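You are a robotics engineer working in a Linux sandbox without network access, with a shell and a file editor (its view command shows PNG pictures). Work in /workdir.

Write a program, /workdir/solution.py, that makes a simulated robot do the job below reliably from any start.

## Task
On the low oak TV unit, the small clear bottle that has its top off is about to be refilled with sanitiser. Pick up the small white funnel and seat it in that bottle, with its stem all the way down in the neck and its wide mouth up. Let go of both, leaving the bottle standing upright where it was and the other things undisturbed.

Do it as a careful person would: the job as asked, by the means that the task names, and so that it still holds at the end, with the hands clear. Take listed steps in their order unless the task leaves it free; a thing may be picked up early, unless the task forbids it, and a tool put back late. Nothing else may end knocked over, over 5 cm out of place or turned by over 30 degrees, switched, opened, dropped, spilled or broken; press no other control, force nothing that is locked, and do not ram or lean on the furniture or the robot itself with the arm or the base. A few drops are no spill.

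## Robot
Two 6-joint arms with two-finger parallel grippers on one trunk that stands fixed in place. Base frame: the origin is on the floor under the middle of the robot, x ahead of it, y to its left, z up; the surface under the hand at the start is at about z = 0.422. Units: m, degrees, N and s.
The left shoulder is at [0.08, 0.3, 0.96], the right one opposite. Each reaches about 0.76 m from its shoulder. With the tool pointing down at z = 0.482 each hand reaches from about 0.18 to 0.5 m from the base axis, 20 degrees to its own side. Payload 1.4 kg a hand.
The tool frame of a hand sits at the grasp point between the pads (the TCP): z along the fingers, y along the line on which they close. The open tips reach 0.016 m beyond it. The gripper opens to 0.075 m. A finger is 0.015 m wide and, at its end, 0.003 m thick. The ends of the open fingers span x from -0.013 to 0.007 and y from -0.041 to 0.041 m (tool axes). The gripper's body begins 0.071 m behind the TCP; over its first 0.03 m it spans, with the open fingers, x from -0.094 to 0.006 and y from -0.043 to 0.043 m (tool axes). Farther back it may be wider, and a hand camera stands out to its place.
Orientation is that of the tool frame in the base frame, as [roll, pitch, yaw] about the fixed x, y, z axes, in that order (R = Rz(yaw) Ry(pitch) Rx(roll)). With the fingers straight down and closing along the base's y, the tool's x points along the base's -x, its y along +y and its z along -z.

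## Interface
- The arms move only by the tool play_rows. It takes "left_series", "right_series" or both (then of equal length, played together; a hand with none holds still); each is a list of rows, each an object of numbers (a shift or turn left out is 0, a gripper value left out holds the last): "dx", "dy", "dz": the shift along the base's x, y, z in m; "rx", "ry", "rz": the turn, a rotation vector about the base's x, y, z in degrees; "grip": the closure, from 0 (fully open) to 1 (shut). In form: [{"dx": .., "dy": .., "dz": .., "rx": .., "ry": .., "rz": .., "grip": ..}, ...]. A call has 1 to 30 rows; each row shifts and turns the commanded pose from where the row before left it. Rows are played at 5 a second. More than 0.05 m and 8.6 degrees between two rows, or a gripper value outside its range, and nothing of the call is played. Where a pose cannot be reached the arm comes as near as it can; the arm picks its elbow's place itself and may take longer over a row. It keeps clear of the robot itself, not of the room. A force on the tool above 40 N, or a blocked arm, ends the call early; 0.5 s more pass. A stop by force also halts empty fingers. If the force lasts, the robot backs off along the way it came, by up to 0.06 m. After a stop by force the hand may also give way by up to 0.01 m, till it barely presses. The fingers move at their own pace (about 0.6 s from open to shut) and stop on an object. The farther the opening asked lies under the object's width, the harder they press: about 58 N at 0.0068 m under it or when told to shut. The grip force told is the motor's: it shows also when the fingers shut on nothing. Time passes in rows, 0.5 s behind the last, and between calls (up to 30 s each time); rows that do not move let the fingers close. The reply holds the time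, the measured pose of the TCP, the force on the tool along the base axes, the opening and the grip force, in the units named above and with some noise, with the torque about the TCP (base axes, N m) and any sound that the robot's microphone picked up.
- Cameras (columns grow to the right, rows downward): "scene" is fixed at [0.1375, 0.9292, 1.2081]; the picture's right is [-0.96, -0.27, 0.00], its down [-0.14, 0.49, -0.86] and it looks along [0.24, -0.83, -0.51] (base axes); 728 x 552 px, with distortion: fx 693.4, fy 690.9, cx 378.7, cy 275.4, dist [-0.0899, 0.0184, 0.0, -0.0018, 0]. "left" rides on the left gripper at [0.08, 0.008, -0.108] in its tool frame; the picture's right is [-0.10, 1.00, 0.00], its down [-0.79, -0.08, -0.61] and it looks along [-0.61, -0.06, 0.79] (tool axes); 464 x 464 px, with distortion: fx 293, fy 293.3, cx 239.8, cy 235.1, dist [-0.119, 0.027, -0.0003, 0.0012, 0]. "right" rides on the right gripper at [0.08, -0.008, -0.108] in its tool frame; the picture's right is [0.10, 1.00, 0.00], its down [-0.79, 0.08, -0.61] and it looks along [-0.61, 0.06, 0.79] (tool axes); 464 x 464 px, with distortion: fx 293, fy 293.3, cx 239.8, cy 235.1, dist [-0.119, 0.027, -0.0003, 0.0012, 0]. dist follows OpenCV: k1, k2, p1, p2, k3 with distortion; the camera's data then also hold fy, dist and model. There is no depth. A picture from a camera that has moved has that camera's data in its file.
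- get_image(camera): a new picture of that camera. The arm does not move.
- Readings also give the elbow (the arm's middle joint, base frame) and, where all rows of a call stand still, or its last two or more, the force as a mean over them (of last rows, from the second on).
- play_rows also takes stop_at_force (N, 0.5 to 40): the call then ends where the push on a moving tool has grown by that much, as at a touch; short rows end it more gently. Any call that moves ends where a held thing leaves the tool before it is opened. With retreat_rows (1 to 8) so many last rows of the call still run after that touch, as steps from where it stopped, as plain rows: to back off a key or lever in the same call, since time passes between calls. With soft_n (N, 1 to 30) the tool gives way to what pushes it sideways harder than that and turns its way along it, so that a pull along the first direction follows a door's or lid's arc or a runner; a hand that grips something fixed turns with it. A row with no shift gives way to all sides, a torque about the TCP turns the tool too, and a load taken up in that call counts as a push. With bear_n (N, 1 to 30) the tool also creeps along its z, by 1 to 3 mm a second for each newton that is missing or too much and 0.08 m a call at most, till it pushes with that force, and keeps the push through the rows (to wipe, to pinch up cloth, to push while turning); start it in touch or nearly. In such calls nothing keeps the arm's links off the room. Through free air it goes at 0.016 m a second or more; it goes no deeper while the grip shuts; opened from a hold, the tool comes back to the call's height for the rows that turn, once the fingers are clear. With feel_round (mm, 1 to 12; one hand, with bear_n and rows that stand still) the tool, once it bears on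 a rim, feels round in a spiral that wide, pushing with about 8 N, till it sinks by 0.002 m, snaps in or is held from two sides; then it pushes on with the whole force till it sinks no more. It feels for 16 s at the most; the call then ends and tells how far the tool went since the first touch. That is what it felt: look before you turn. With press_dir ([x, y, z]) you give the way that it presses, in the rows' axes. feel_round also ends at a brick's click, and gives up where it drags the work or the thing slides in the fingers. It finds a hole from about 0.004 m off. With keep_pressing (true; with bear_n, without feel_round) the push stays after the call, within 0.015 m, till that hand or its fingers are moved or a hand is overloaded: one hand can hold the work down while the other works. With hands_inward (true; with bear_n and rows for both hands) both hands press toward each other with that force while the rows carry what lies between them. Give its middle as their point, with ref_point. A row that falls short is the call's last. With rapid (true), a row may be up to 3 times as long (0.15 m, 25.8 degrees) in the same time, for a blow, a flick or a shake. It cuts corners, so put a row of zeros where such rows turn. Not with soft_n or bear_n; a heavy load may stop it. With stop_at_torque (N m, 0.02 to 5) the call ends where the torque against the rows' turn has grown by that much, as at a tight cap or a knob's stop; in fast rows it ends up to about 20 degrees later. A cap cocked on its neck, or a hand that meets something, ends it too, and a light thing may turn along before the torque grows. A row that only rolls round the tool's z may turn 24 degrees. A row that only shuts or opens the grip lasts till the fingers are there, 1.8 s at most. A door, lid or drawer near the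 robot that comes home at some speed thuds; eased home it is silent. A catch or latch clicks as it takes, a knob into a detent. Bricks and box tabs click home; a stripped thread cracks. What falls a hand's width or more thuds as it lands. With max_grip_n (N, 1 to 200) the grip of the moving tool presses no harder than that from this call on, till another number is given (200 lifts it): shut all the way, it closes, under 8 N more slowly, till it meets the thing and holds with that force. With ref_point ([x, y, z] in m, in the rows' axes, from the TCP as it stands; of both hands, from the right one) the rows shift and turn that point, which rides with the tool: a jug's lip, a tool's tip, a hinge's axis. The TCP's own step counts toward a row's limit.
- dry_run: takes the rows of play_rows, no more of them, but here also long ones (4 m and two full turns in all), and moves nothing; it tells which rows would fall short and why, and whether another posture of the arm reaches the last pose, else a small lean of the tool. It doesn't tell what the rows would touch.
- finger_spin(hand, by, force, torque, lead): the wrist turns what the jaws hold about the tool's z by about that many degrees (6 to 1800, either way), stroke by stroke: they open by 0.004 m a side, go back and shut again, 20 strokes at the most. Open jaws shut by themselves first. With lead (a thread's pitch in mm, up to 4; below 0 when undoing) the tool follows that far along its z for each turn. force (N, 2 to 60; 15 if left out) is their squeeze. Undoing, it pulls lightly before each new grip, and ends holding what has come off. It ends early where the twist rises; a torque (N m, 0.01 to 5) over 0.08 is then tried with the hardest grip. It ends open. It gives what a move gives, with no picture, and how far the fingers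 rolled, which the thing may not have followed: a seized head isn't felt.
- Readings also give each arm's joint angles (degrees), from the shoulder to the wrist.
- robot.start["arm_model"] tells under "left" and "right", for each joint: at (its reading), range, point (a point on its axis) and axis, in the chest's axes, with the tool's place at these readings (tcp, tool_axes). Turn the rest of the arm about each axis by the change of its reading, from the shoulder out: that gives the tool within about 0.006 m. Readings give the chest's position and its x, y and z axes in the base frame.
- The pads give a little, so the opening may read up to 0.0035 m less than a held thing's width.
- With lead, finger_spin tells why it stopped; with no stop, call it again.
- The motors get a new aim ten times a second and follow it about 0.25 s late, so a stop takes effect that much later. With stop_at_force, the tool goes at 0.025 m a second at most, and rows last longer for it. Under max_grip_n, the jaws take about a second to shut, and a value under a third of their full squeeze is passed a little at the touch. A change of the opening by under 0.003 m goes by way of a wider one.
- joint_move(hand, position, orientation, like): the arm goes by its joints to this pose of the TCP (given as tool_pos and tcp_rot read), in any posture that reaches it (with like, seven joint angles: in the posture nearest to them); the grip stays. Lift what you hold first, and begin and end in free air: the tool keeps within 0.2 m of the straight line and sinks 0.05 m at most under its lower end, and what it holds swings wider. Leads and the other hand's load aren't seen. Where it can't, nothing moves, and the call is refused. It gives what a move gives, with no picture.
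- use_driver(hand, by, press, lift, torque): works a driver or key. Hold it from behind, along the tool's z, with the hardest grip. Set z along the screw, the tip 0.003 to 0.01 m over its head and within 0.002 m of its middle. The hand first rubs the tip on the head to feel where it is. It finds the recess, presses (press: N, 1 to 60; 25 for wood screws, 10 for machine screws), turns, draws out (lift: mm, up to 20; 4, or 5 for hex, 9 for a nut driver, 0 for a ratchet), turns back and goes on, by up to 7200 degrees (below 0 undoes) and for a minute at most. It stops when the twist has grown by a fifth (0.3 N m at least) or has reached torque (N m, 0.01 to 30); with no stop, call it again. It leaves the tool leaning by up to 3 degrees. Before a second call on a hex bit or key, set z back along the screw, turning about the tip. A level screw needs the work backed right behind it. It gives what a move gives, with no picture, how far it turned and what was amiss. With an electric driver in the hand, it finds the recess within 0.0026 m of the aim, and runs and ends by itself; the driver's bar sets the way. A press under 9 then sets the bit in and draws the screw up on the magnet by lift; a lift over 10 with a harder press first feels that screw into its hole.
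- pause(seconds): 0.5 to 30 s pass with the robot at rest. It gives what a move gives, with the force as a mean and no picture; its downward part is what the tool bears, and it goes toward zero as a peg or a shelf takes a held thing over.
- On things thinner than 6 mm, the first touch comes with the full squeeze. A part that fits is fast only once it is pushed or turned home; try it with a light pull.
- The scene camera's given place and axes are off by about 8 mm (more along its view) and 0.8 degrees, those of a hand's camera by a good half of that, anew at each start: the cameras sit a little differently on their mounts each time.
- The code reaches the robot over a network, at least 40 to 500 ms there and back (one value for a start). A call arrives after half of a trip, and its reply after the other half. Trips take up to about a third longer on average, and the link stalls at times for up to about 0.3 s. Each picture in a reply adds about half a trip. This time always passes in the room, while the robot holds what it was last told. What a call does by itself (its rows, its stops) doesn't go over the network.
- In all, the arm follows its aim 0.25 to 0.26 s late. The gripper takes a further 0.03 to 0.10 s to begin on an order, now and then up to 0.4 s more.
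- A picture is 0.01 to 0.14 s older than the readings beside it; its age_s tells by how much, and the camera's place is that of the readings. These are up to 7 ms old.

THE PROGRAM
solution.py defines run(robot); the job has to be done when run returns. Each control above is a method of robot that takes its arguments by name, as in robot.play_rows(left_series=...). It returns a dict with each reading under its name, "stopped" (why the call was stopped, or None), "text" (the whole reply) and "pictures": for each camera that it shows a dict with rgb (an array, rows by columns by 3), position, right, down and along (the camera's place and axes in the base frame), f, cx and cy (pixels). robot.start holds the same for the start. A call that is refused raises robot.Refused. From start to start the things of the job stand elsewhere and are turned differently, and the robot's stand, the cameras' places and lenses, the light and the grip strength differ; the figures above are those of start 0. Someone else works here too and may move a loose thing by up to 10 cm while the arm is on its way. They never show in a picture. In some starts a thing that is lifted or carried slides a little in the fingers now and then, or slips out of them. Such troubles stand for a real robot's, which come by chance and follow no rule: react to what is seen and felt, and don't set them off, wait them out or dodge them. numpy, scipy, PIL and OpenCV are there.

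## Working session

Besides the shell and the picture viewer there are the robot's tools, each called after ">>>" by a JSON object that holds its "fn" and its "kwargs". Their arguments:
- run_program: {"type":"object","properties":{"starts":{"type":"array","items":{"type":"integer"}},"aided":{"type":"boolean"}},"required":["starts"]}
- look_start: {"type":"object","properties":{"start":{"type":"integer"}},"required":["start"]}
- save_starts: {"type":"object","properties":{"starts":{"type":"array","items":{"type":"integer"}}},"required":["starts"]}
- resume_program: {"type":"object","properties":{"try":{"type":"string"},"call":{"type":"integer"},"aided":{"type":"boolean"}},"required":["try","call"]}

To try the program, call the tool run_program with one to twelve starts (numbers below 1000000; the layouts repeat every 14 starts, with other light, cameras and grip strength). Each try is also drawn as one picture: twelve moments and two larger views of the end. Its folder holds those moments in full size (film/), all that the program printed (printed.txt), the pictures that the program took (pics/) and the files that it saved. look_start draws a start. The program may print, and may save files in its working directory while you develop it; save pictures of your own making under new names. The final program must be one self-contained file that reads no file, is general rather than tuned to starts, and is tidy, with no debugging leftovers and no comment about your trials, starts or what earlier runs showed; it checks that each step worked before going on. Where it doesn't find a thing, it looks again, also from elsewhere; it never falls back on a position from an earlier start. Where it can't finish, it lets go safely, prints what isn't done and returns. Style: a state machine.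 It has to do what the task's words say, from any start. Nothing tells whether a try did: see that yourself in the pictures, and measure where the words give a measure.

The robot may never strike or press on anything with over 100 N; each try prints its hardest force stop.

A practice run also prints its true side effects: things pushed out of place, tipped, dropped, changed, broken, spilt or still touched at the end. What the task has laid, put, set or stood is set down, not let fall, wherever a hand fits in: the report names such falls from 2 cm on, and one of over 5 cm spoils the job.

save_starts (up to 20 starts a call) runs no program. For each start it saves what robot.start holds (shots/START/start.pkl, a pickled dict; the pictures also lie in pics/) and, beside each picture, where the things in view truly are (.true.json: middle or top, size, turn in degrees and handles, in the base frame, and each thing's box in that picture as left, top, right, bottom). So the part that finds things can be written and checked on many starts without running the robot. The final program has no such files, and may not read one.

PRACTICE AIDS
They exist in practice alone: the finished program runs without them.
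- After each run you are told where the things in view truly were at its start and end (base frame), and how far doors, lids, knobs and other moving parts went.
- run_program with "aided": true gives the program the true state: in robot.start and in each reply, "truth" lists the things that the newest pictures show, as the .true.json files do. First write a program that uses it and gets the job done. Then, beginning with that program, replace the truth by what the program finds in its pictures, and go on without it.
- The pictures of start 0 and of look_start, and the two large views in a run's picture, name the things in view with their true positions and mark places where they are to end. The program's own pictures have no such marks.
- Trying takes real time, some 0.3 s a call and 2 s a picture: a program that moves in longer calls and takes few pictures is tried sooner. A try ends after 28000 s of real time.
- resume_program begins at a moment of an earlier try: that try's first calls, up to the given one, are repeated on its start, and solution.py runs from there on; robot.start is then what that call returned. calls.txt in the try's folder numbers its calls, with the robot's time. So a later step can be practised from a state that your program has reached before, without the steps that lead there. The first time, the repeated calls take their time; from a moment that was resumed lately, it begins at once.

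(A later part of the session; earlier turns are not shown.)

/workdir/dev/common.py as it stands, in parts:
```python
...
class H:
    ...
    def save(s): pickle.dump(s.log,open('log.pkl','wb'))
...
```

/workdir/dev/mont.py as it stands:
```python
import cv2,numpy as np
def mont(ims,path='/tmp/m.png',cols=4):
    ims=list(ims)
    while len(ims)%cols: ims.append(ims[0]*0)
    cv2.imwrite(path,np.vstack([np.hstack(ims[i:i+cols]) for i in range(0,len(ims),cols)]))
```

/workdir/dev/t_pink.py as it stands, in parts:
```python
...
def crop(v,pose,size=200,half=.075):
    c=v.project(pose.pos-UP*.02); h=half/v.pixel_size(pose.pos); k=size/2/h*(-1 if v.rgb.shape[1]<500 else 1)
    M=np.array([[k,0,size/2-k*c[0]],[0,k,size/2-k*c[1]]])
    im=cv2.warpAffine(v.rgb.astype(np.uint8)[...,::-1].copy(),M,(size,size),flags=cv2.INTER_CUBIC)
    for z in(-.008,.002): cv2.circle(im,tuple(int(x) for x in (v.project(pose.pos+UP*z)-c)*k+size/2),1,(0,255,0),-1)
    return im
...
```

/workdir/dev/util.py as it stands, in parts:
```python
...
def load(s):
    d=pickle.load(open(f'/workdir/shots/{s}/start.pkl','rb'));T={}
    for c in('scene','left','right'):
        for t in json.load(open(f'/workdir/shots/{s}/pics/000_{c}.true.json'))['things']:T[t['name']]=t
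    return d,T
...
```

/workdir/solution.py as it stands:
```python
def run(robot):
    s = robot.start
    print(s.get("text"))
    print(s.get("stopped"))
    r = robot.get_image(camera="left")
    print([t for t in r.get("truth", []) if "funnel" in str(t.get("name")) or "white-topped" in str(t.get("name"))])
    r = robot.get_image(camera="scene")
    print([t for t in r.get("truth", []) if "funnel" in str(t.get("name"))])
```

```bash
cd /workdir; sed -n 1,30p dev/old/final_v6.py; sed -n 840,1126p dev/old/final_v6.py; cat dev/t_slips.py
```

```text
"""Seat the small white funnel in the open clear bottle on the TV unit.

The table is surveyed from both hands and the fixed camera. A planner picks a hand and a grip (across
the rim, on the wall or on the stem), with stops on the table where no grip serves both ends; a funnel
at the edge of reach is first tugged or raked nearer. Funnel, bottle and fingers are located by fitting
their outlines to the pictures, and the last centimetres of each move are steered by the hand's own camera.
`Job` is the state machine. Lengths are in metres.
"""
from collections import namedtuple
from itertools import product

import cv2
import numpy as np
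from scipy.spatial.transform import Rotation

UP = np.array([0.0, 0.0, 1.0])
LEVEL = np.array([1.0, 1.0, 0.0])
TABLE_Z = 0.422
TABLE_DEPTH = 0.37  # from its front edge to the wall
TABLE_AREA = ((0.20, -0.42), (0.80, 0.40))  # the part of the room that is searched
FUNNEL_HEIGHT, FUNNEL_RADIUS = 0.0475, 0.024
BOTTLE_HEIGHT = 0.091
SEAT = 0.0255  # height of a seated funnel's rim over the neck
OPEN_GAP = 0.075

Pose = namedtuple("Pose", "pos axis")  # middle of a round thing's mouth, and the way it faces


# ---------------------------------------------------------------- geometry

WALL_SLOPE = np.radians(27)  # of the funnel's wall near the rim, from its axis
STOP_COST = 10  # what putting the funnel down on the way weighs against awkward poses
FAILURE_COST = 6  # and what a grip weighs that has just failed
RAKE_DIP = 0.007  # how far a raking finger sinks as it comes in from the edge of reach
# Heights to travel at, each with the clearance that it must gain to be chosen. The lowest relies on the map.
TRAVEL_HEIGHTS = ((0.55, 0.025), (0.61, 0.0), (0.66, 0.002), (0.72, 0.0045), (0.78, 0.007))
DETOURS = np.array([(0, 0, 0), (0.06, 0, 0), (0.05, 0.08, 0), (0.05, -0.08, 0), (0.12, 0, 0)])  # away from the trunk

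# A way to hold the funnel: its pose in the tool frame, the fingers' opening round it, what speaks against it,
# and the tool's axes where they are not free to turn round the funnel.
Grip = namedtuple("Grip", "hold opening cost rot", defaults=[None])
# An arm takes the funnel there with that grip: it carries it, tugs it along the table or rakes it with one finger.
Leg = namedtuple("Leg", "arm grip target manner", defaults=["carry"])


def across_rim(slant, depth, cost):
    """Both fingers outside the rim, so far beyond it and leaning so far from the funnel's axis."""
    return Grip(Pose(FINGERTIP - depth * FINGER_LINE, np.array([-np.sin(slant), 0.0, -np.cos(slant)])), 0.061, cost)


def on_wall(slant, side, askew=0.0, bite=0.011):
    """One finger in the mouth and one outside, leaning so far along the wall and so far across it.

    Fingers that are askew must bite deeper, since the funnel slides back as they turn it square.
    """
    down_wall, outward = np.array([np.sin(slant), 0.0, np.cos(slant)]), np.array([0.0, side, 0.0])
    sine, cosine = np.sin(WALL_SLOPE + askew), np.cos(WALL_SLOPE + askew)
    wedge = 0.02 * askew
    rim = FINGERTIP - (bite + 0.008 * np.sin(askew)) * FINGER_LINE - outward * wedge / 2
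    hold = Pose(rim - FUNNEL_RADIUS * (cosine * outward - sine * down_wall), -cosine * down_wall - sine * outward)
    return Grip(hold, 0.022 + wedge, 3 + 4 * (slant - 0.3) ** 2 + 30 * askew ** 2)


def on_stem(slant):
    """Both fingertips on the stem."""
    axis = np.array([-np.sin(slant), 0.0, -np.cos(slant)])
    return Grip(Pose(FINGERTIP - 0.0045 * FINGER_LINE + 0.035 * axis, axis), 0.019, 4)


GRIPS = ([across_rim(slant, 0.014, 0) for slant in np.radians(np.arange(10, 62, 4))]
         + [across_rim(slant, 0.008, 1.5) for slant in np.radians(np.arange(-30, 135, 6))]
         + [on_wall(slant, side) for slant in np.radians(np.arange(-12, 50, 10)) for side in (1, -1)]
         + [on_wall(slant, side, askew) for slant, side, askew in lattice([0.1, 0.5], [1, -1], [0.35, 0.6, 0.85])]
         + [on_stem(slant) for slant in np.radians(np.arange(100, 285, 12))])
# These take only the brink of the rim: they reach farther, but aren't trusted to carry the funnel.
TUGS = [on_wall(*lean, bite=0.005) for lean in lattice([0.0, 0.3, 0.6], [1, -1], [0.0, 0.2, 0.4, 0.6])]


def can_seat(hold):
    """Whether a hold leaves the stem free and is firm enough to steer it."""
    return (hold.pos - FINGERTIP) @ hold.axis < 0.022 and abs(hold.axis[1]) < 0.68


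def seated_in(bottle):
    return Pose(bottle.pos + bottle.axis * SEAT, bottle.axis)


def on_table(funnel):
    return funnel.pos[2] < TABLE_Z + BOTTLE_HEIGHT - 0.015


def way_out(rot):
    """The direction in which the hand leaves a place: between straight up and straight back."""
    return unit(UP - rot[..., 2])


def hindrances(room, cameras, target):
    """How much other things are in each camera's way to the funnel on the table, or to the bottle's top and foot."""
    for drop in [0] if on_table(target) else [0.045, 0.1]:
        sights = np.linspace(cameras, target.pos - UP * drop, 12, axis=1)
        yield (0.012 - room.clearance(sights, 0, on_table(target))) / 0.006


def tool_poses(room, arm, grips, target, spins=SPINS):
    """For each grip, the tool's poses round the axis of a funnel at the target, and how awkward each is."""
    frames = np.array([frame_along(grip.hold.axis).T for grip in grips])
    rots = frame_along(target.axis) @ turn(spins[:, None] * UP) @ frames[:, None]
    pos = target.pos - np.einsum("gsij,gj->gsi", rots, [grip.hold.pos for grip in grips])
    openings = np.array([[grip.opening] for grip in grips])
    upward = rots[..., 2, :]
    half_widths = FINGER_FRAME[:, 1] + openings[..., None] / 2
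    fingers = (upward * [1, 0, 1]) @ FINGER_FRAME.T - np.abs(upward[..., 1:2]) * half_widths
    body = upward @ HAND_BALLS[:, :3].T - HAND_BALLS[:, 3] - 0.008
    over_table = pos[..., 2] + np.minimum(fingers.min(axis=-1), body.min(axis=-1)) - TABLE_Z
    cameras = pos + rots @ arm.camera_pos
    camera_rise = np.degrees(np.arcsin(unit(cameras - target.pos)[..., 2]))
    able = (over_table > 0) & (upward[..., 2] < -0.3)
    if not on_table(target):
        able &= (camera_rise > -5) & (camera_rise < 55) & np.array([[can_seat(grip.hold)] for grip in grips])
    joints, spare = arm.solve(pos[able] + UP * arm.table_error * on_table(target), rots[able])
    back_joints, back_spare = arm.solve(pos[able] + STAND_OFF * way_out(rots[able]), rots[able])
    reached = arm.can_take(joints, spare, True) & arm.can_take(back_joints, back_spare, True)
    able[able] = reached
    costs = np.full(able.shape, np.inf)
    if able.any():
        joints, back_joints, spare, rise = joints[reached], back_joints[reached], spare[reached], camera_rise[able]
        back_gap = room.clearance(*arm.balls(back_joints, OPEN_GAP))
        gap = room.clearance(*arm.balls(joints, openings[np.nonzero(able)[0], 0]), on_table(target))
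        gap = np.minimum(gap, back_gap + 0.005)
        shoulder_left = np.degrees(arm.limits[1, 1] - joints[:, 1])
        wants = [(0.035 - spare) / 0.015, (0.05 - gap) / 0.016, (0.012 - over_table[able]) / 0.005,
                 (0.045 - arm.trunk_gap(back_joints)) / 0.012, (11 - shoulder_left) / 4.5, 4.5 - shoulder_left,
                 np.abs(joints[:, 4]) / 0.8, np.abs(joints[:, 5]) / 2, (15 - rise) / 15,
                 *hindrances(room, cameras[able], target)]
        if on_table(target):
            wants += [(0.02 - gap) / 0.003, (0.025 - back_gap) / 0.004]
        else:
            wants += [(0.02 - spare) / 0.008, (rise - 30) / 20]
        costs[able] = np.where(gap > 0.008, np.sum(np.maximum(wants, 0) ** 2, axis=0), np.inf)
    return pos, rots, costs


def best_pose(room, arm, grip, target):
    """The least awkward tool pose for the target, or None."""
    if grip.rot is not None:
        return target.pos - grip.rot @ grip.hold.pos, grip.rot
    pos, rots, costs = (values[0] for values in tool_poses(room, arm, [grip], target))
    return (pos[costs.argmin()], rots[costs.argmin()]) if np.isfinite(costs.min()) else None


def route(room, arm, pos, rot, held):
    """Joint angles that take a hand up, across and down, as low and as directly as the things allow.

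    Clearance ranks above reach, as a path that the arm can't follow only makes it stop.
    """
    options = []
    for leave, arrive in sorted(product(DETOURS, DETOURS), key=lambda detours: length(detours).sum()):
        for height, dislike in TRAVEL_HEIGHTS:
            rise, can_rise = arm.line(at_height(arm.pos + leave, max(arm.pos[2], height)), arm.rot)
            sink, can_sink = arm.line(pos, rot, (at_height(pos + arrive, max(pos[2], height)), rot))
            path = np.vstack([rise, np.linspace(rise[-1], sink[0], 20), sink])
            gap = room.clearance(*arm.balls(path[5:-5], OPEN_GAP, held)).min() if room else height - 0.745
            possible = can_rise and can_sink and arm.trunk_gap(path[9:-9]).min() > 0.005
            options.append((gap > 0.012, possible and gap > 0, min(gap, 0.035) - dislike, path))
        clear, possible, score, path = max(options, key=lambda option: option[:3])
        if clear and possible and score > 0.015:
            break
    return path


def from_edge(room, spots):
    """How far spots on the table are from its front edge."""
    away, wall = room.wall
    return spots @ away - wall + TABLE_DEPTH


def free_of(room, spots):
    """Those of the spots on the table that are clear of the things and of the front edge."""
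    things = np.array([post.top for post in room.posts] + [room.bottle.pos])
    clear = length((spots[:, None] - things) * LEVEL).min(axis=1) > 0.07
    return spots[clear & (from_edge(room, spots) > 0.065)]


def resting_places(room):
    """Ways to put the funnel down on the table, in front of the things."""
    away, wall = room.wall
    along = np.cross(UP, away)
    things = np.array([post.top for post in room.posts] + [room.bottle.pos]) @ along
    spots = lattice(wall - TABLE_DEPTH + np.array([0.07, 0.105, 0.14]),
                    np.arange(things.min() + 0.04, things.max() + 0.02, 0.035)) @ [away, along]
    stances = [STANDING] + [lying(angle) for angle in np.arange(12) * np.pi / 6]
    return [Pose(spot + stance.pos + 0.02 * stance.axis * LEVEL, stance.axis)
            for spot in free_of(room, spots) for stance in stances]


def tipped(place):
    """The funnel on its rim, turned up just so far that it will roll over into the lying pose."""
    dip = np.radians(18)
    return Pose(at_height(place.pos, TABLE_Z + FUNNEL_RADIUS * np.cos(dip)),
                unit(place.axis * LEVEL) * np.cos(dip) - UP * np.sin(dip))


def distrust(arm, grip, failures):
    """What the legs that have failed say against a grip."""
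    return sum(FAILURE_COST * np.exp(-(degrees_between(grip.hold.axis, leg.grip.hold.axis) / 15) ** 2)
               for leg in failures if leg.arm is arm and leg.grip.opening == grip.opening)


def plan_tug(room, arm, failures):
    """What it costs to draw the funnel a little nearer to an arm, and that leg."""
    funnel = room.funnel
    costs = tool_poses(room, arm, TUGS, funnel)[2].min(axis=1)
    costs += [STOP_COST + grip.cost + distrust(arm, grip, failures) for grip in TUGS]
    spots = free_of(room, funnel.pos + 0.06 * bearing(SPINS))
    spot = min(spots, key=lambda spot: length(spot - arm.base), default=funnel.pos)
    helps = length(spot - arm.base) < length(funnel.pos - arm.base) - 0.015
    return costs.min() if helps else np.inf, Leg(arm, TUGS[costs.argmin()], Pose(spot, funnel.axis), "tug")


def rake_poses(room, arm):
    """Tool poses within reach that have one open finger just before the top of the lying funnel's mouth."""
    funnel = room.funnel
    choices = lattice(np.arange(-100, 101, 10), np.arange(-30, 31, 5), np.arange(130, 171, 5), [0, 3, 6, 9])
    heading, depth = np.arctan2(*(funnel.pos - arm.base)[1::-1]), choices[:, 3] / 1000
    rots = turn(UP * heading) @ Rotation.from_euler("zxy", choices[:, :3], degrees=True).as_matrix()
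    edgewise, facing, _ = (funnel.axis @ rots).T
    half_gap = np.sign(facing)[:, None] * rots[:, :, 1] * OPEN_GAP / 2
    rise = np.outer(FUNNEL_RADIUS - depth, unit(UP - funnel.axis * funnel.axis[2]))
    tip = funnel.pos + rise + np.outer(0.004 + 0.006 * np.abs(edgewise), funnel.axis)
    pos = tip - half_gap - rots @ FINGERTIP
    joints, spare = arm.solve(pos + UP * arm.table_error, rots)
    shoulder_left = np.degrees(arm.limits[1, 1] - joints[:, 1])
    wants = [(0.009 - depth) / 0.003, (1 - np.abs(facing)) / 0.2, (3 - shoulder_left) / 1.5, (0.015 - spare) / 0.008]
    able = arm.can_take(joints, spare - 0.004) & ((tip - 2 * half_gap)[:, 2] > TABLE_Z + RAKE_DIP + 0.005)
    return pos[able], rots[able], np.sum(np.maximum(wants, 0) ** 2, axis=0)[able]


def plan_rake(room, arm):
    """The leg that pushes a lying funnel stem first, which turns its mouth toward the arm; or None."""
    funnel = room.funnel
    inward, stemward = unit((arm.base - funnel.pos) * LEVEL), unit(-funnel.axis * LEVEL)
    middle = funnel.pos + 0.02 * stemward
    strokes = free_of(room, middle + np.vstack([far * bearing(SPINS) for far in (0.03, 0.045, 0.06)])) - middle
    pos, rots, costs = rake_poses(room, arm)
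    if not (len(pos) and len(strokes) and on_table(funnel) and abs(funnel.axis[2]) < 0.8 and inward @ stemward > -0.7):
        return None
    stroke = strokes[length(strokes - 0.06 * unit(stemward + 0.2 * inward)).argmin()]
    gap = np.min([room.clearance(*arm.balls(arm.solve(pos + by, rots)[0], OPEN_GAP))
                  for by in (0, stroke, STAND_OFF * way_out(rots))], axis=0)
    best = np.where(gap > 0.008, costs + np.maximum((0.025 - gap) / 0.008, 0) ** 2, np.inf).argmin()
    grip = Grip(Pose((funnel.pos - pos[best]) @ rots[best], funnel.axis @ rots[best]), OPEN_GAP, 0, rots[best])
    return Leg(arm, grip, Pose(funnel.pos + stroke, funnel.axis), "rake") if gap[best] > 0.008 else None


def plan(room, arms, failures, first_arm=None, holding=None):
    """The first leg of the easiest way to the bottle, with stops on the table where no grip serves both ends."""
    options = [(arm, grip) for arm in arms for grip in GRIPS]
    dislike = np.array([grip.cost + distrust(arm, grip, failures) for arm, grip in options])

    def costs(target):
        return np.concatenate([tool_poses(room, arm, GRIPS, target, SPINS[::2])[2].min(axis=1) for arm in arms])

    if holding:
        firsts, at_start = [(first_arm, holding)], np.zeros(1)
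    else:
        firsts, to_grip = options, costs(room.funnel)
        first_arms = [first_arm] if first_arm else arms
        at_start = dislike + to_grip + [0 if arm in first_arms else np.inf for arm, _ in options]
        tug_cost, tug = min((plan_tug(room, arm, failures) for arm in first_arms), key=lambda option: option[0])
        if tug_cost < at_start.min():
            return tug
        if to_grip.min() == np.inf:
            return plan_rake(room, min(first_arms, key=lambda arm: length(room.funnel.pos - arm.base)))
    if at_start.min() == np.inf:
        return None

    def first_leg(target, at_target):
        if on_table(target):
            doubt = sum(FAILURE_COST / 2 for leg in failures if length(leg.target.pos - target.pos) < 0.03)
            doubt += max((0.105 - from_edge(room, target.pos - 0.02 * target.axis)) / 0.025, 0) ** 2  # it may roll off
        else:
            doubt = distrust(first_arm, holding, failures) if holding else 0
        return at_start + doubt + (tool_poses(room, first_arm, [holding], target)[2].min() if holding else at_target)

    targets = [seated_in(room.bottle)]
    table = [costs(targets[0])]
    if first_leg(targets[0], table[0]).min() > STOP_COST + at_start.min() + table[0].min() + 2:
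        targets += resting_places(room)
        table += [costs(target) for target in targets[1:]]
    table = np.array(table)
    legs = (dislike + table[:, None] + table).min(axis=-1) + STOP_COST
    rest = np.r_[0, np.full(len(targets) - 1, np.inf)]
    for _ in range(3):
        rest = np.minimum(rest, (legs + rest).min(axis=1))
    ends = list(zip(targets, table, rest))
    if not can_seat(holding.hold) if holding else room.funnel.axis[2] < 0:
        ends += [(tipped(place), costs(tipped(place)), cost) for place, _, cost in ends if place.axis[2] < 0.8]
    total = np.array([first_leg(target, at_target) + cost for target, at_target, cost in ends])
    end, option = np.unravel_index(total.argmin(), total.shape)
    return Leg(*firsts[option], ends[end][0]) if np.isfinite(total.min()) else None


# ---------------------------------------------------------------- the job

# Where each hand looks over the table from, as (x, y, z, heading, tilt); it waits at the first.
LOOKOUTS = {
    "left": [(0.31, 0.33, 0.80, -35, 0), (0.42, 0.10, 0.78, -20, 5), (0.33, 0.02, 0.78, 0, -8)],
    "right": [(0.28, -0.30, 0.80, 40, 0), (0.36, -0.10, 0.78, 25, 0), (0.46, -0.02, 0.78, 20, 10)],
}
FAINT, SURE, PLAIN = 0.4, 0.55, 0.8  # shares of a fitted outline that the picture shows
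FULL_DEPTH = FUNNEL_HEIGHT - SEAT  # of a seated funnel's tip in the neck
HOVER = 0.008  # how far over the neck the stem's tip is centred
AIM_OFF = (0.0, 0.0, 0.0015, -0.0015, 0.0)  # tried in turn, away from the camera, whose distances are least sure
RANGE_BIAS = -0.0005  # beside the white funnel, the clear bottle looks a little nearer than it is
MOST_STATES = 120


import glob,re,collections,sys
rows=[]
for f in sorted(glob.glob('/workdir/runs/0[1-9]*_start*/trace.txt')):
    run=f.split('/')[3]
    if int(run[:3])<15: continue
    T=open(f).read().split('\n'); plan=None
    for i,l in enumerate(T):
        m=re.match(r"  plan \('(.)\w+', '(.)', '\[(.*?)\]', '\[(.*?)\]', (-?\d+)",l)
        if m: plan=m
        if l.startswith('  shut gap') and plan:
            gap=float(l.split()[-1])*1000; kind=plan.group(2); sl=int(plan.group(5))
            if kind=='A':
                p=[float(x) for x in plan.group(3).split()]; kind+="'" if p[2]>6 else ''
            seq=[];slip=False
            for x in T[i+1:]:
                if 'left the tool' in x: slip=True; seq.append('SLIP')
                if x.startswith('=='):
                    w=x.split(); g=re.search(r'gap ([\d.]+)',x).group(1)
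                    if w[1] in('survey','check','finish'): seq.append(w[1]); break
                    seq.append(w[1][:4]+g)
            rows.append((kind,sl,gap,slip,run,seq))
C=collections.defaultdict(lambda:[0,0])
for k,sl,gap,slip,run,seq in rows:
    key=(k,(sl+5)//30*30 if k[0]=='A' else 0); C[key][0]+=1; C[key][1]+=slip
for k in sorted(C): print(k,C[k])
for k,sl,gap,slip,run,seq in rows:
    if slip or k in 'DEFG' or (k[0]=='A' and sl<10): print(run,k,sl,'%.1f'%gap,' '.join(seq[:7]))
```

>>> {"fn": "resume_program", "kwargs": {"try": "062_start166", "call": 59, "aided": false}}

```text
start 166: the program ran to its end; ended at 115 s after 2 calls; force stops 0; side effects: funnel is still touched; picture: runs/065_start166/film.png
truly, at the start (base frame, m): small funnel middle [0.412, 0.025, 0.445], turned 106.0 degrees; small white-topped spray bottle middle [0.33, -0.032, 0.467], turned -47.0 degrees; large black pump head middle [0.373, -0.193, 0.654], slid to -0.0 (shut 0.0, open 0.014); large black pump top middle [0.37, -0.199, 0.531], turned 165.0 degrees; large black-topped pump bottle middle [0.37, -0.199, 0.52], turned 165.0 degrees; small pink pump middle [0.529, -0.04, 0.533], slid to -0.0 (shut 0.0, open 0.006); pink pump top middle [0.525, -0.037, 0.474], turned -41.0 degrees; pink spray button middle [0.587, 0.022, 0.533], slid to -0.0 (shut 0.0, open 0.005); clear spray cover middle [0.587, 0.022, 0.529], turned -35.0 degrees; small pink-topped lotion bottle middle [0.525, -0.037, 0.467], turned -41.0 degrees; pink spray top middle [0.587, 0.022, 0.475], turned -35.0 degrees; small pink-topped spray bottle middle [0.587, 0.022, 0.467], turned -35.0 degrees; white spray button middle [0.69, 0.056, 0.432], slid to -0.0 (shut 0.0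, open 0.005); clear spray cover middle [0.693, 0.054, 0.432], turned -135.0 degrees; white spray top middle [0.73, 0.015, 0.436], turned -135.0 degrees
truly, at the end (base frame, m): small funnel middle [0.315, 0.002, 0.593], turned 132.0 degrees; small white-topped spray bottle middle [0.33, -0.032, 0.467], turned -47.0 degrees; large black pump head middle [0.373, -0.193, 0.654], slid to -0.0 (shut 0.0, open 0.014); large black pump top middle [0.37, -0.199, 0.531], turned 165.0 degrees; small pink pump middle [0.529, -0.04, 0.533], slid to -0.0 (shut 0.0, open 0.006); large black-topped pump bottle middle [0.37, -0.199, 0.52], turned 165.0 degrees; pink pump top middle [0.525, -0.037, 0.474], turned -41.0 degrees; small pink-topped lotion bottle middle [0.525, -0.037, 0.467], turned -41.0 degrees; pink spray button middle [0.587, 0.022, 0.533], slid to -0.0 (shut 0.0, open 0.005); clear spray cover middle [0.587, 0.022, 0.529], turned -35.0 degrees; pink spray top middle [0.587, 0.022, 0.475], turned -35.0 degrees; small pink-topped spray bottle middle [0.587, 0.022, 0.467], turned -35.0 degrees; white spray button middle [0.69, 0.056, 0.432], slid to -0.0 (shut 0.0, open 0.005); clear spray cover middle [0.693, 0.054, 0.432], turned -135.0 degrees; white spray top middle [0.73, 0.015, 0.436], turned -135.0 degrees
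truly, parts that move: large black pump head slides from 0 (shut) to 14 (open) mm: -0 at the start, -0 to -0 on the way, -0 at the end; small pink pump slides from 0 (shut) to 6 (open) mm: -0 at the start, -0 to -0 on the way, -0 at the end; pink spray button slides from 0 (shut) to 5 (open) mm: -0 at the start, -0 to -0 on the way, -0 at the end; white spray button slides from 0 (shut) to 5 (open) mm: -0 at the start, -0 to -0 on the way, -0 at the end
clock: 114.8
left_tool_pos: [0.3133, 0.0072, 0.6117]
left_tcp_rot: [-173.4, 42.5, 118.8]
left_force: [0.4, -0.5, 2.2]
left_mean force: [0.04, -1.23, 2.16]
left_ft_torque: [0.03, 0.04, 0.08]
left_finger_gap: 0.0465
left_grip_force: 8.6
left_joint angles: [42.7, 64.8, 0.0, 126.7, -50.9, 71.1, -14.4]
left_elbow: [0.2498, 0.1243, 1.0738]
right_tool_pos: [0.2804, -0.2996, 0.8009]
right_tcp_rot: [-179.6, -5.3, -140.0]
right_force: [1.0, 1.1, -1.2]
right_mean force: [0.94, 0.45, -0.8]
right_ft_torque: [-0.02, 0.01, -0.04]
right_finger_gap: 0.0754
right_grip_force: 0.1
right_joint angles: [8.4, 16.2, 0.0, 132.2, 35.9, 93.1, -31.5]
right_elbow: [0.154, -0.2861, 1.2134]
left joints allow a turn about the tool's z of: [70.0, -140.0]
chest position: [-0.0, -0.0001, 0.96]
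chest axes: [[1.0, 0.0, 0.0], [0.0, 1.0, 0.0], [0.0, 0.0, 1.0]]
None
[]
[]
```

```bash
cd /workdir; cp dev/old/final_v6.py solution.py; grep -n "FORCE\b\|STAND_OFF =\|FINGERTIP =\|FINGER_LINE =" solution.py; cd dev; python3 t_slips.py | cut -c1-200 | tail -60; cat hook.py | head -120
```

```text
413:CLOSING_FORCE, HOLDING_FORCE = 6, 12
673:        self.play([{"grip": 1 - gap / OPEN_GAP}] + [{"dx": 0.0}] * 3, max_grip_n=CLOSING_FORCE)
678:        self.play([{"grip": 1.0}] + [{"dx": 0.0}] * 3, max_grip_n=HOLDING_FORCE)
837:STAND_OFF = 0.085  # from a place of work to where the hand first looks at it
838:FINGERTIP = np.array([0.001, 0.0, 0.016])  # midway between the two, in the tool frame
839:FINGER_LINE = unit(np.array([0.3, 0.0, 0.95]))  # the way the fingers point, in the tool frame
('A', 30) [111, 0]
("A'", -30) [9, 1]
("A'", 30) [9, 0]
("A'", 60) [2, 0]
("A'", 90) [12, 0]
('B', 0) [61, 1]
('C', 0) [3, 0]
('D', 0) [8, 0]
('E', 0) [8, 1]
('F', 0) [2, 1]
('G', 0) [2, 1]
('T', 0) [11, 0]
020_start16 B 18 4.4 carr4.4 SLIP reth0.2 reco0.2 survey
023_start32 F 6 0.8 reth0.8 reco0.8 survey
023_start32 G -174 16.1 SLIP reth8.0 reco8.0 survey
023_start32 E 6 2.6 choo2.6 carr2.6 set_2.6 survey
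024_start25 F 6 13.0 SLIP reth0.5 reco0.5 survey
024_start25 G -151 0.1 reth0.1 reco0.1 survey
024_start25 A' -24 46.1 carr46.1 set_46.1 survey
024_start25 A' -24 46.7 carr46.7 set_46.7 survey
024_start25 A' -30 46.5 carr46.5 set_46.5 survey
024_start25 D 6 5.1 carr5.1 set_5.0 survey
024_start27 E 6 8.5 choo4.9 carr4.9 set_4.9 survey
024_start27 A' -30 46.8 carr46.8 set_46.8 survey
024_start27 A' -30 46.5 carr46.5 set_46.5 survey
024_start27 D 29 5.1 carr5.0 set_5.0 survey
026_start65 D 29 5.0 carr4.8 set_4.8 survey
027_start72 E 6 5.1 choo5.1 carr5.1 set_5.1 survey
027_start75 D 29 5.0 carr5.0 set_4.9 survey
036_start80 E 6 5.5 choo5.5 carr5.5 alig4.8 ente4.8 inse4.8 check
037_start1411 A' -24 46.6 SLIP reth34.3 reco34.3 choo0.3 carr0.3 reco0.3 survey
037_start1411 E 6 8.2 choo4.5 carr4.5 SLIP reth0.0 reco0.0 survey
039_start114 E 6 5.6 reth5.2 reco5.2 survey
039_start114 D 6 5.3 choo5.3 carr5.3 set_5.3 survey
040_start114 D 29 5.1 carr5.0 set_5.0 survey
041_start86 A' -24 46.8 carr46.8 set_45.5 survey
043_start86 A' -24 46.0 carr46.0 set_46.0 survey
052_start2016 D 29 4.9 carr4.9 set_4.9 survey
054_start2023 D 6 4.5 carr4.5 set_4.5 survey
055_start2023 A' -30 45.6 carr45.6 set_45.6 put_44.7 reth44.7 reco44.7 choo44.7 carr44.7
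056_start2023 E 29 10.9 choo4.1 carr4.1 alig4.1 ente4.1 inse4.1 check
059_start2053 E 6 6.4 choo5.3 carr5.3 alig5.3 ente5.3 inse5.3 check
import pickle as _pk, time as _tm, traceback as _tb
_LOG = []; _TR = open("trace.txt", "w") if __name__ != "core" else None
_LAST = {}; _COUNT = {}; _MAX_SURVEYS = 10
def _f(v, k=1000): return "[" + " ".join("%.1f" % (x * k) for x in v) + "]"
def _p(p):
    if not p: return "None"
    if p.axis[2] > .9: return _f(p.pos) + _f(np.degrees(p.axis[:2]), 1)
    return _f(p.pos) + "<yaw %.0f tilt %.0f>" % (np.degrees(np.arctan2(p.axis[1], p.axis[0])), np.degrees(np.arccos(p.axis[2])))
def _say(*a):
    print(*a, file=_TR, flush=True)
def _truth():
    out = ""
    for t in _LAST.get("truth", []):
        if t["name"] == "small funnel": out += " TF%s t%s" % ([round(c * 1000) for c in t["centre"]], t["tilt"])
        if t["name"] == "small white-topped spray bottle": out += " TB%s t%s" % ([round(c * 1000) for c in t["centre"][:2]], t["tilt"])
    return out
def trace(tag, **k):
    n = len(_LOG)
    if tag == "state":
        a = k["job"].arm
        _COUNT[k["name"]] = _COUNT.get(k["name"], 0) + 1
        if _COUNT.get("survey", 0) > _MAX_SURVEYS or _COUNT.get("align", 0) > 9: raise RuntimeError("dev abort")
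        _say("== %s call %d t=%.0f %s %s gap %.1f held %s" % (k["name"], n, _LAST.get("clock", 0), a.name, _f(a.pos), a.gap * 1000, _p(k["job"].held)))
    elif tag in ("find_near", "track"):
        _say("  #%d %s %s %.2f %s d%s" % (n, tag, "F" if k["shape"] is FUNNEL else "B", k["agree"], _p(k["pose"]), _f(k["pose"].pos - k["expected"].pos) if k["pose"] else ""), _truth())
        _FITS.append((n, tag, "F" if k["shape"] is FUNNEL else "B", k["view"].pos, k["view"].axes, k["pose"] and tuple(k["pose"]), k["agree"], tuple(k["expected"]), np.packbits(k["view"].free > .5)))
    elif tag == "room":
        r = k["room"]
        _FITS.append((n, "room", "R", [(v.pos, v.axes, np.packbits(v.free > .5)) for v in k["views"]], None, None, 0, None))
        _say("  room F", _p(r.funnel), "B", _p(r.bottle), [_f(p.top) for p in r.posts], r.wall and (round(np.degrees(np.arctan2(r.wall[0][1], r.wall[0][0]))), round(r.wall[1], 3)), _truth())
    elif tag == "plan":
        l = k["leg"]
        _say("  plan", l and (l.arm.name, "T" if l.manner == "tug" else "R" if l.manner == "rake" else "A" if l.grip.opening > .06 else "C" if l.grip.opening < .02 else "B" if l.grip.opening < .023 else "DEFG"[np.searchsorted([.03, .035, .04], l.grip.opening)], _f(l.grip.hold.pos), _f(l.grip.hold.axis, 100), round(np.degrees(np.arctan2(-l.grip.hold.axis[0], -l.grip.hold.axis[2]))), _p(l.target)))
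    else:
        _say("  " + tag, *["%s %s" % (a, _p(b) if isinstance(b, Pose) else _f(b) if isinstance(b, np.ndarray) else b) for a, b in k.items()])
_FITS = []
class _Spy:
    def __init__(self, robot): self._r = robot; self.start = robot.start; self.Refused = robot.Refused
    def __getattr__(self, name):
        def call(**k):
            r = getattr(self._r, name)(**k)
            _LAST.update({a: r[a] for a in ("truth", "clock") if a in r})
            _LOG.append((name, k, _slim(r)))
            return r
        return call
def _slim(r):
    r = dict(r)
    r["pictures"] = {c: {a: b for a, b in p.items() if a != "rgb"} for c, p in (r.get("pictures") or {}).items()}
    return r
_run = run
def run(robot):
    t0 = _tm.process_time()
    try:
        _run(_Spy(robot))
    except Exception:
        _say(_tb.format_exc()); print(_tb.format_exc()[-60:])
    finally:
        _say("cpu %.0f" % (_tm.process_time() - t0))
        _pk.dump(dict(start=_slim(robot.start), log=_LOG, fits=_FITS), open("log.pkl", "wb"))
```

```bash
cd /workdir; python3 - <<'E'
from PIL import Image, ImageDraw
import json
names='055 057 059 061 064 066'.split()
m=Image.new('RGB',(520*3,620*2))
for i,n in enumerate(names):
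    im=Image.open(f'runs/062_start166/pics/{n}_left.png').convert('RGB').crop((176,95,306,250)).resize((520,620),Image.BICUBIC)
    ImageDraw.Draw(im).text((4,4),n,fill=(255,255,0))
    m.paste(im,((i%3)*520,(i//3)*620))
    j=json.load(open(f'runs/062_start166/pics/{n}_left.json')); print(n,j['position'],j.get('along'))
m.save('/tmp/m.png')
E
```

```text
055 [0.259, 0.0682, 0.618] [0.5474, -0.7459, -0.3794]
057 [0.2558, 0.0717, 0.6155] [0.5436, -0.7423, -0.3917]
059 [0.2542, 0.0734, 0.6123] [0.5418, -0.7416, -0.3956]
061 [0.2541, 0.0732, 0.6121] [0.5415, -0.7417, -0.3958]
064 [0.2537, 0.0741, 0.6101] [0.5413, -0.7421, -0.3954]
066 [0.2528, 0.0759, 0.6231] [0.5387, -0.7387, -0.4052]
```

View /tmp/m.png

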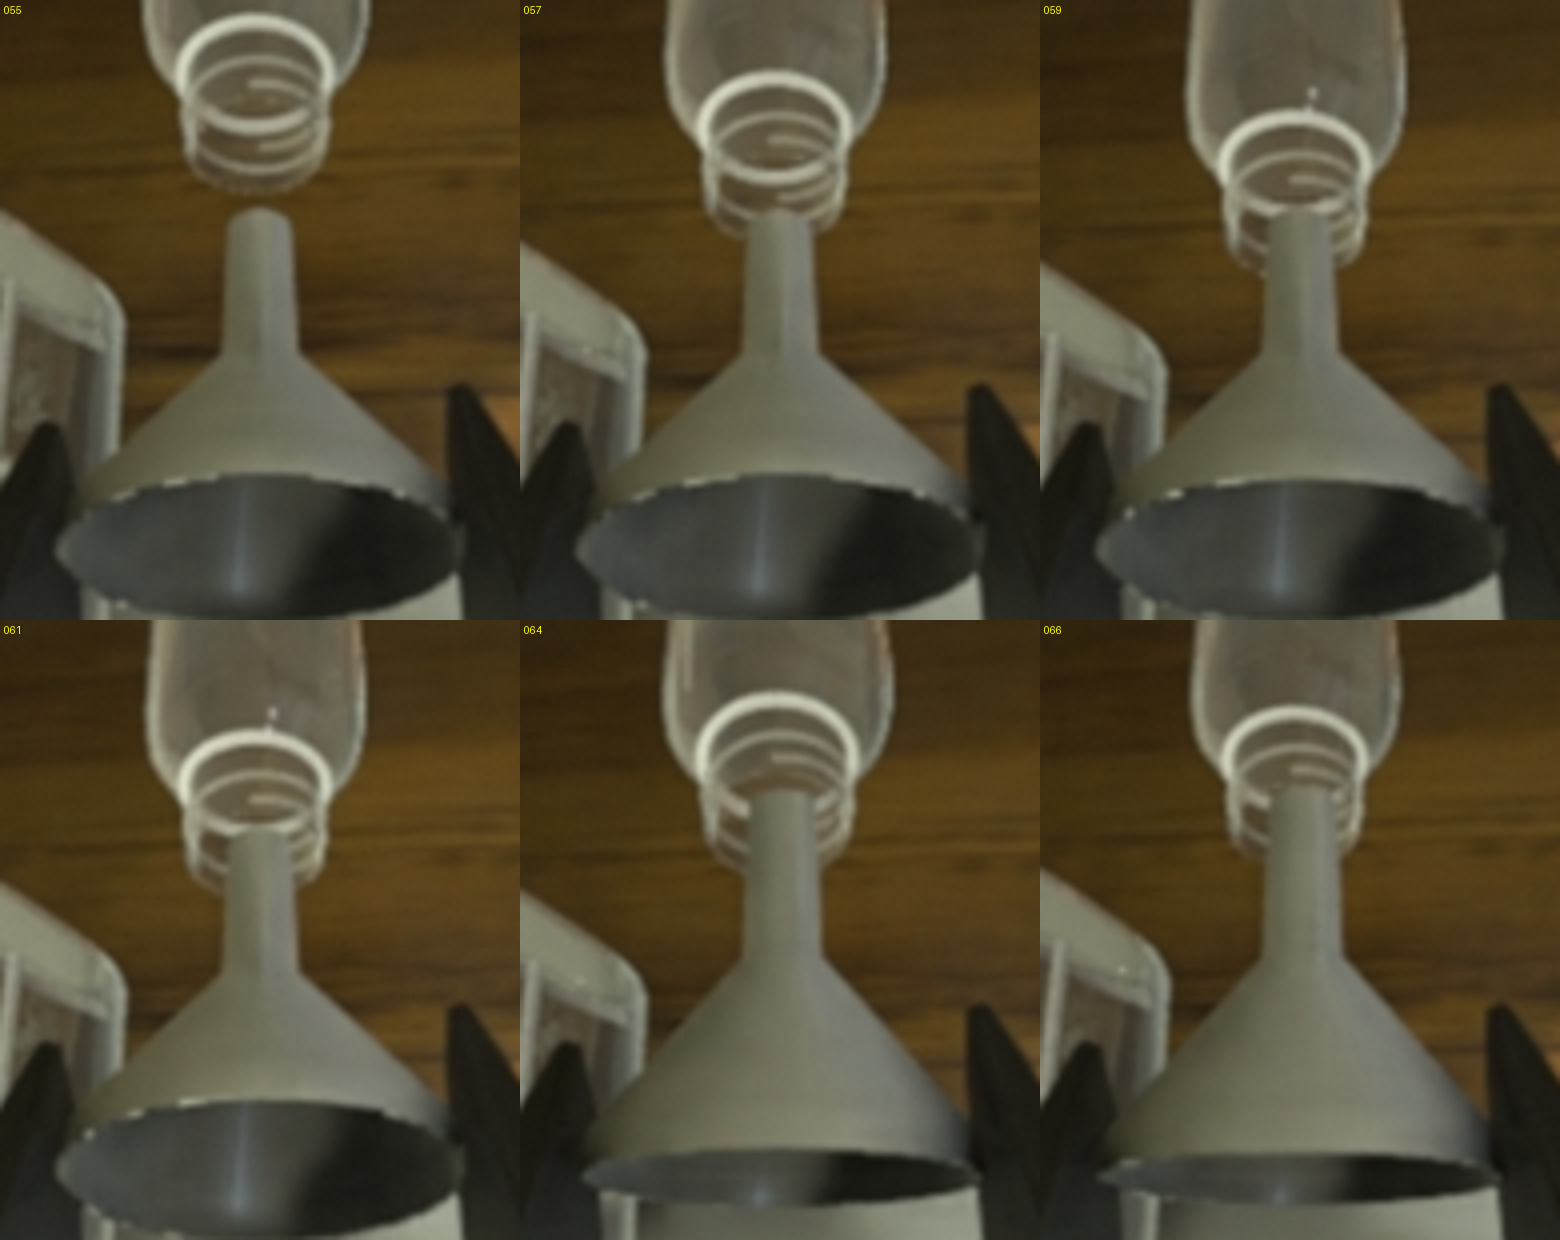

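```bash
cd /workdir/dev; cat util.py | head -60; cat > t_gap.py <<'E'
import glob,pickle,numpy as np,collections
ev=[];tot=0;holds=0;base=[]
for f in sorted(glob.glob('/workdir/runs/0[2-9]*_start*/log.pkl')):
    run=f.split('/')[3]
    try: L=pickle.load(open(f,'rb'))
    except Exception as e: continue
    held={};last={}
    for n,(name,k,r) in enumerate(L['log'],1):
        if name!='play_rows': continue
        a='left' if 'left_series' in k else 'right'; rows=k[a+'_series']
        g=[x['grip'] for x in rows if 'grip' in x]
        gap,F=r[a+'_finger_gap']*1000,r[a+'_grip_force']
        if g and g[-1]<1: held[a]=False
        elif g and k.get('max_grip_n',0)>=10: held[a]=gap>40; holds+=held[a]; base.append((gap,F)) if held[a] else 0
        elif held.get(a):
            tot+=1
            if abs(gap-last[a][0])>.35 or abs(F-last[a][1])>1.2:
                move=sum(np.linalg.norm([x.get(c,0) for c in('dx','dy','dz')]) for x in rows)
                ev.append((run,n,'grip' if g else 'move %.0f'%(move*1000),last[a],(round(gap,1),F),r['stopped']))
        last[a]=(round(gap,1),F)
print(holds,tot,len(ev)); b=np.array(base); print(np.percentile(b,[0,10,50,90,100],axis=0))
for e in ev[-70:]: print(e)
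E
python3 t_gap.py | cut -c1-170
```

```text
import sys,pickle,json,time;sys.path.insert(0,'/workdir/dev')
from core import *
from mont import mont
np.set_printoptions(precision=1,suppress=True,linewidth=220)
FN,BN='small funnel','small white-topped spray bottle'
def load(s):
    d=pickle.load(open(f'/workdir/shots/{s}/start.pkl','rb'));T={}
    for c in('scene','left','right'):
        for t in json.load(open(f'/workdir/shots/{s}/pics/000_{c}.true.json'))['things']:T[t['name']]=t
    return d,T
def draw(view,items,size=450,half=None,flip=False,gamma=.7):
    UV=[]
    for shape,pose in items:
        P,N,K=shape.edges(pose,view.pos,.0025);UV.append((view.project(P),K))
    a=np.vstack([u for u,k in UV]);c=(a.min(0)+a.max(0))/2
    half=half or np.abs(a-c).max()*1.25;k=size/2/half*(-1 if flip else 1)
    M=np.array([[k,0,size/2-k*c[0]],[0,k,size/2-k*c[1]]])
    im=cv2.warpAffine((255*(view.rgb/255)**gamma).astype(np.uint8)[...,::-1].copy(),M,(size,size),flags=cv2.INTER_CUBIC)
    for uv,K in UV:
        for u,kk in zip((uv-c)*k+size/2,K): cv2.circle(im,tuple(int(x*16) for x in u),16,(0,255,0) if kk=='outline' else (0,0,255),-1,cv2.LINE_AA,4)
    return im
import glob,os
def runlog(run):
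    return pickle.load(open(f'/workdir/runs/{run}/log.pkl','rb'))
def picture(run,n,L=None):
    L=L or runlog(run); name,k,r=L['log'][n-1]; c=k['camera']; p=dict(r['pictures'][c])
    fs=glob.glob(f'/workdir/data/{run}/*.png') or glob.glob(f'/workdir/runs/{run}/pics/*.png')
    fs=sorted(fs,key=lambda f:int(os.path.basename(f).split('_')[0]))
    total=sum(x[0]=='get_image' for x in L['log']); i=sum(x[0]=='get_image' for x in L['log'][:n-1])
    f=fs[len(fs)-total+i]; assert f.endswith(c+'.png'),f
    p['rgb']=cv2.imread(f)[...,::-1].copy()
    return p,{t['name']:t for t in r.get('truth',[])}
def fitview(run,n,L=None):
    L=L or runlog(run); p,T=picture(run,n,L); v=View(p); fs=[f for f in L['fits'] if f[0]==n]
    if fs: v.pos,v.axes=fs[-1][3],fs[-1][4]
    return v,{f[2]:Pose(*f[5]) for f in fs if f[5]},T
def crop(v,point,k=4,size=480,gamma=.8,flip=True):
    c=v.project(point); k=-k if flip else k
    M=np.array([[k,0,size/2-k*c[0]],[0,k,size/2-k*c[1]]])
    return cv2.warpAffine((255*(v.rgb/255)**gamma).astype(np.uint8)[...,::-1].copy(),M,(size,size),flags=cv2.INTER_CUBIC)
135 2218 78
[[44.2   7.2 ]
 [44.6   7.6 ]
 [45.8   9.2 ]
 [46.56 12.4 ]
 [46.8  13.  ]]
('026_start59', 37, 'move 334', (44.8, 11.7), (44.0, 9.1), None)
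('026_start61', 34, 'move 385', (46.0, 12.1), (43.7, 12.4), None)
('026_start61', 39, 'move 13', (43.4, 12.0), (43.8, 11.9), None)
('027_start67', 38, 'move 444', (45.3, 12.5), (44.7, 9.7), None)
('027_start67', 165, 'move 27', (44.2, 10.2), (43.6, 9.7), None)
('027_start68', 36, 'move 227', (46.7, 8.9), (46.3, 7.5), None)
('027_start69', 36, 'move 34', (45.8, 7.9), (45.7, 9.6), None)
('027_start70', 36, 'move 297', (46.2, 8.3), (45.5, 11.5), None)
('027_start71', 43, 'move 5', (44.7, 11.8), (44.8, 10.3), None)
('027_start75', 154, 'move 63', (46.1, 7.4), (43.9, 11.4), None)
('027_start75', 168, 'move 4', (43.9, 11.7), (43.9, 10.1), None)
('027_start75', 170, 'move 12', (43.9, 10.1), (43.9, 12.1), None)
('027_start76', 41, 'move 278', (46.7, 8.1), (45.6, 12.8), None)
('027_start76', 43, 'move 47', (45.6, 12.8), (45.6, 10.7), None)
('027_start76', 45, 'move 15', (45.6, 10.7), (45.2, 10.2), None)
('036_start78', 61, 'move 7', (45.8, 7.2), (45.7, 12.5), None)
('036_start81', 37, 'move 443', (44.9, 12.4), (45.4, 8.9), None)
('036_start81', 64, 'move 59', (45.3, 7.3), (45.0, 9.2), None)
('036_start81', 66, 'move 247', (45.0, 10.1), (44.9, 7.5), None)
('036_start82', 43, 'move 15', (46.6, 6.8), (46.6, 8.4), None)
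('036_start83', 115, 'move 491', (46.4, 7.3), (43.6, 9.4), None)
('036_start83', 119, 'move 147', (43.5, 9.1), (42.8, 9.8), None)
('036_start84', 37, 'move 291', (45.4, 7.5), (44.1, 9.1), None)
('036_start87', 37, 'move 338', (45.1, 8.8), (44.7, 8.5), None)
('037_start1402', 41, 'move 9', (44.5, 7.4), (44.5, 9.9), None)
('037_start1402', 74, 'move 36', (45.1, 11.7), (45.1, 10.3), None)
('037_start1402', 102, 'move 8', (45.1, 10.6), (44.6, 10.8), None)
('037_start1411', 57, 'move 33', (46.6, 9.1), (34.3, 0.1), 'stopped in row 5 (left hand): the held thing left the tool; the commanded pose is now the measured one')
('037_start1411', 58, 'grip', (34.3, 0.1), (4.4, 0.0), None)
('037_start1411', 59, 'move 43', (4.4, 0.0), (0.3, 29.8), None)
('037_start1416', 39, 'move 8', (45.4, 7.0), (44.1, 9.6), None)
('037_start1425', 34, 'move 445', (44.8, 11.6), (45.2, 8.1), None)
('037_start1427', 58, 'move 3', (45.1, 10.1), (44.6, 9.5), None)
('037_start1439', 44, 'move 18', (45.5, 6.8), (45.5, 10.2), None)
('037_start1453', 34, 'move 446', (44.6, 12.5), (44.1, 10.0), None)
('037_start1467', 38, 'move 455', (45.7, 9.5), (44.6, 10.9), None)
('037_start1467', 39, 'move 104', (44.6, 10.9), (44.2, 8.6), None)
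('037_start1481', 39, 'move 440', (44.8, 12.0), (44.5, 10.0), None)
('039_start114', 200, 'move 454', (44.6, 8.0), (44.4, 9.6), None)
('040_start114', 248, 'move 95', (44.2, 10.3), (44.2, 8.0), None)
('040_start114', 265, 'move 4', (44.2, 9.4), (44.2, 8.1), None)
('041_start86', 129, 'move 277', (46.8, 8.5), (45.5, 12.7), None)
('041_start86', 177, 'move 461', (44.7, 10.1), (44.3, 10.1), None)
('048_start134', 95, 'move 9', (44.5, 10.2), (44.2, 8.7), None)
('051_start2004', 91, 'move 6', (45.1, 11.7), (45.1, 13.1), None)
('051_start2005', 37, 'move 335', (45.7, 8.8), (44.6, 8.4), None)
('051_start2007', 56, 'move 9', (46.1, 10.6), (45.9, 9.3), None)
('051_start2010', 68, 'move 9', (45.3, 11.6), (44.8, 7.8), None)
('052_start2014', 38, 'move 51', (46.2, 7.9), (45.7, 10.1), None)
('052_start2014', 40, 'move 17', (45.7, 10.1), (45.7, 11.3), None)
('052_start2016', 145, 'move 53', (46.5, 7.2), (46.5, 8.5), None)
('052_start2017', 39, 'move 11', (44.9, 10.8), (44.5, 9.9), None)
('052_start2018', 33, 'move 311', (44.2, 12.4), (44.2, 11.2), None)
('052_start2018', 75, 'move 450', (44.9, 8.4), (44.6, 6.8), None)
('052_start2018', 78, 'move 257', (44.6, 7.2), (43.6, 12.0), None)
('052_start2021', 36, 'move 404', (45.4, 11.4), (45.2, 9.4), None)
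('052_start2021', 37, 'move 115', (45.2, 9.4), (43.8, 9.0), None)
('052_start2025', 41, 'move 2', (46.2, 8.3), (46.2, 9.6), None)
('055_start2023', 43, 'move 56', (45.6, 12.8), (44.7, 7.7), None)
('057_start2036', 37, 'move 279', (46.6, 9.2), (46.0, 7.9), None)
('057_start2036', 82, 'move 287', (46.0, 12.0), (44.8, 8.2), None)
('057_start2037', 46, 'move 347', (46.4, 7.5), (43.5, 13.9), None)
('057_start2037', 53, 'move 15', (43.5, 14.4), (42.1, 15.4), None)
('057_start2039', 36, 'move 252', (46.0, 10.2), (45.6, 8.2), None)
('059_start2047', 42, 'move 49', (46.6, 7.6), (44.3, 10.5), None)
('059_start2051', 31, 'grip', (46.1, 11.3), (46.1, 12.6), None)
('059_start2051', 33, 'grip', (46.1, 12.5), (46.1, 11.2), None)
('059_start2057', 68, 'move 9', (44.9, 8.7), (44.2, 9.1), None)
('060_start2074', 33, 'move 309', (44.2, 7.7), (43.8, 9.1), None)
('060_start2077', 37, 'move 388', (45.4, 12.5), (46.0, 12.4), None)
```

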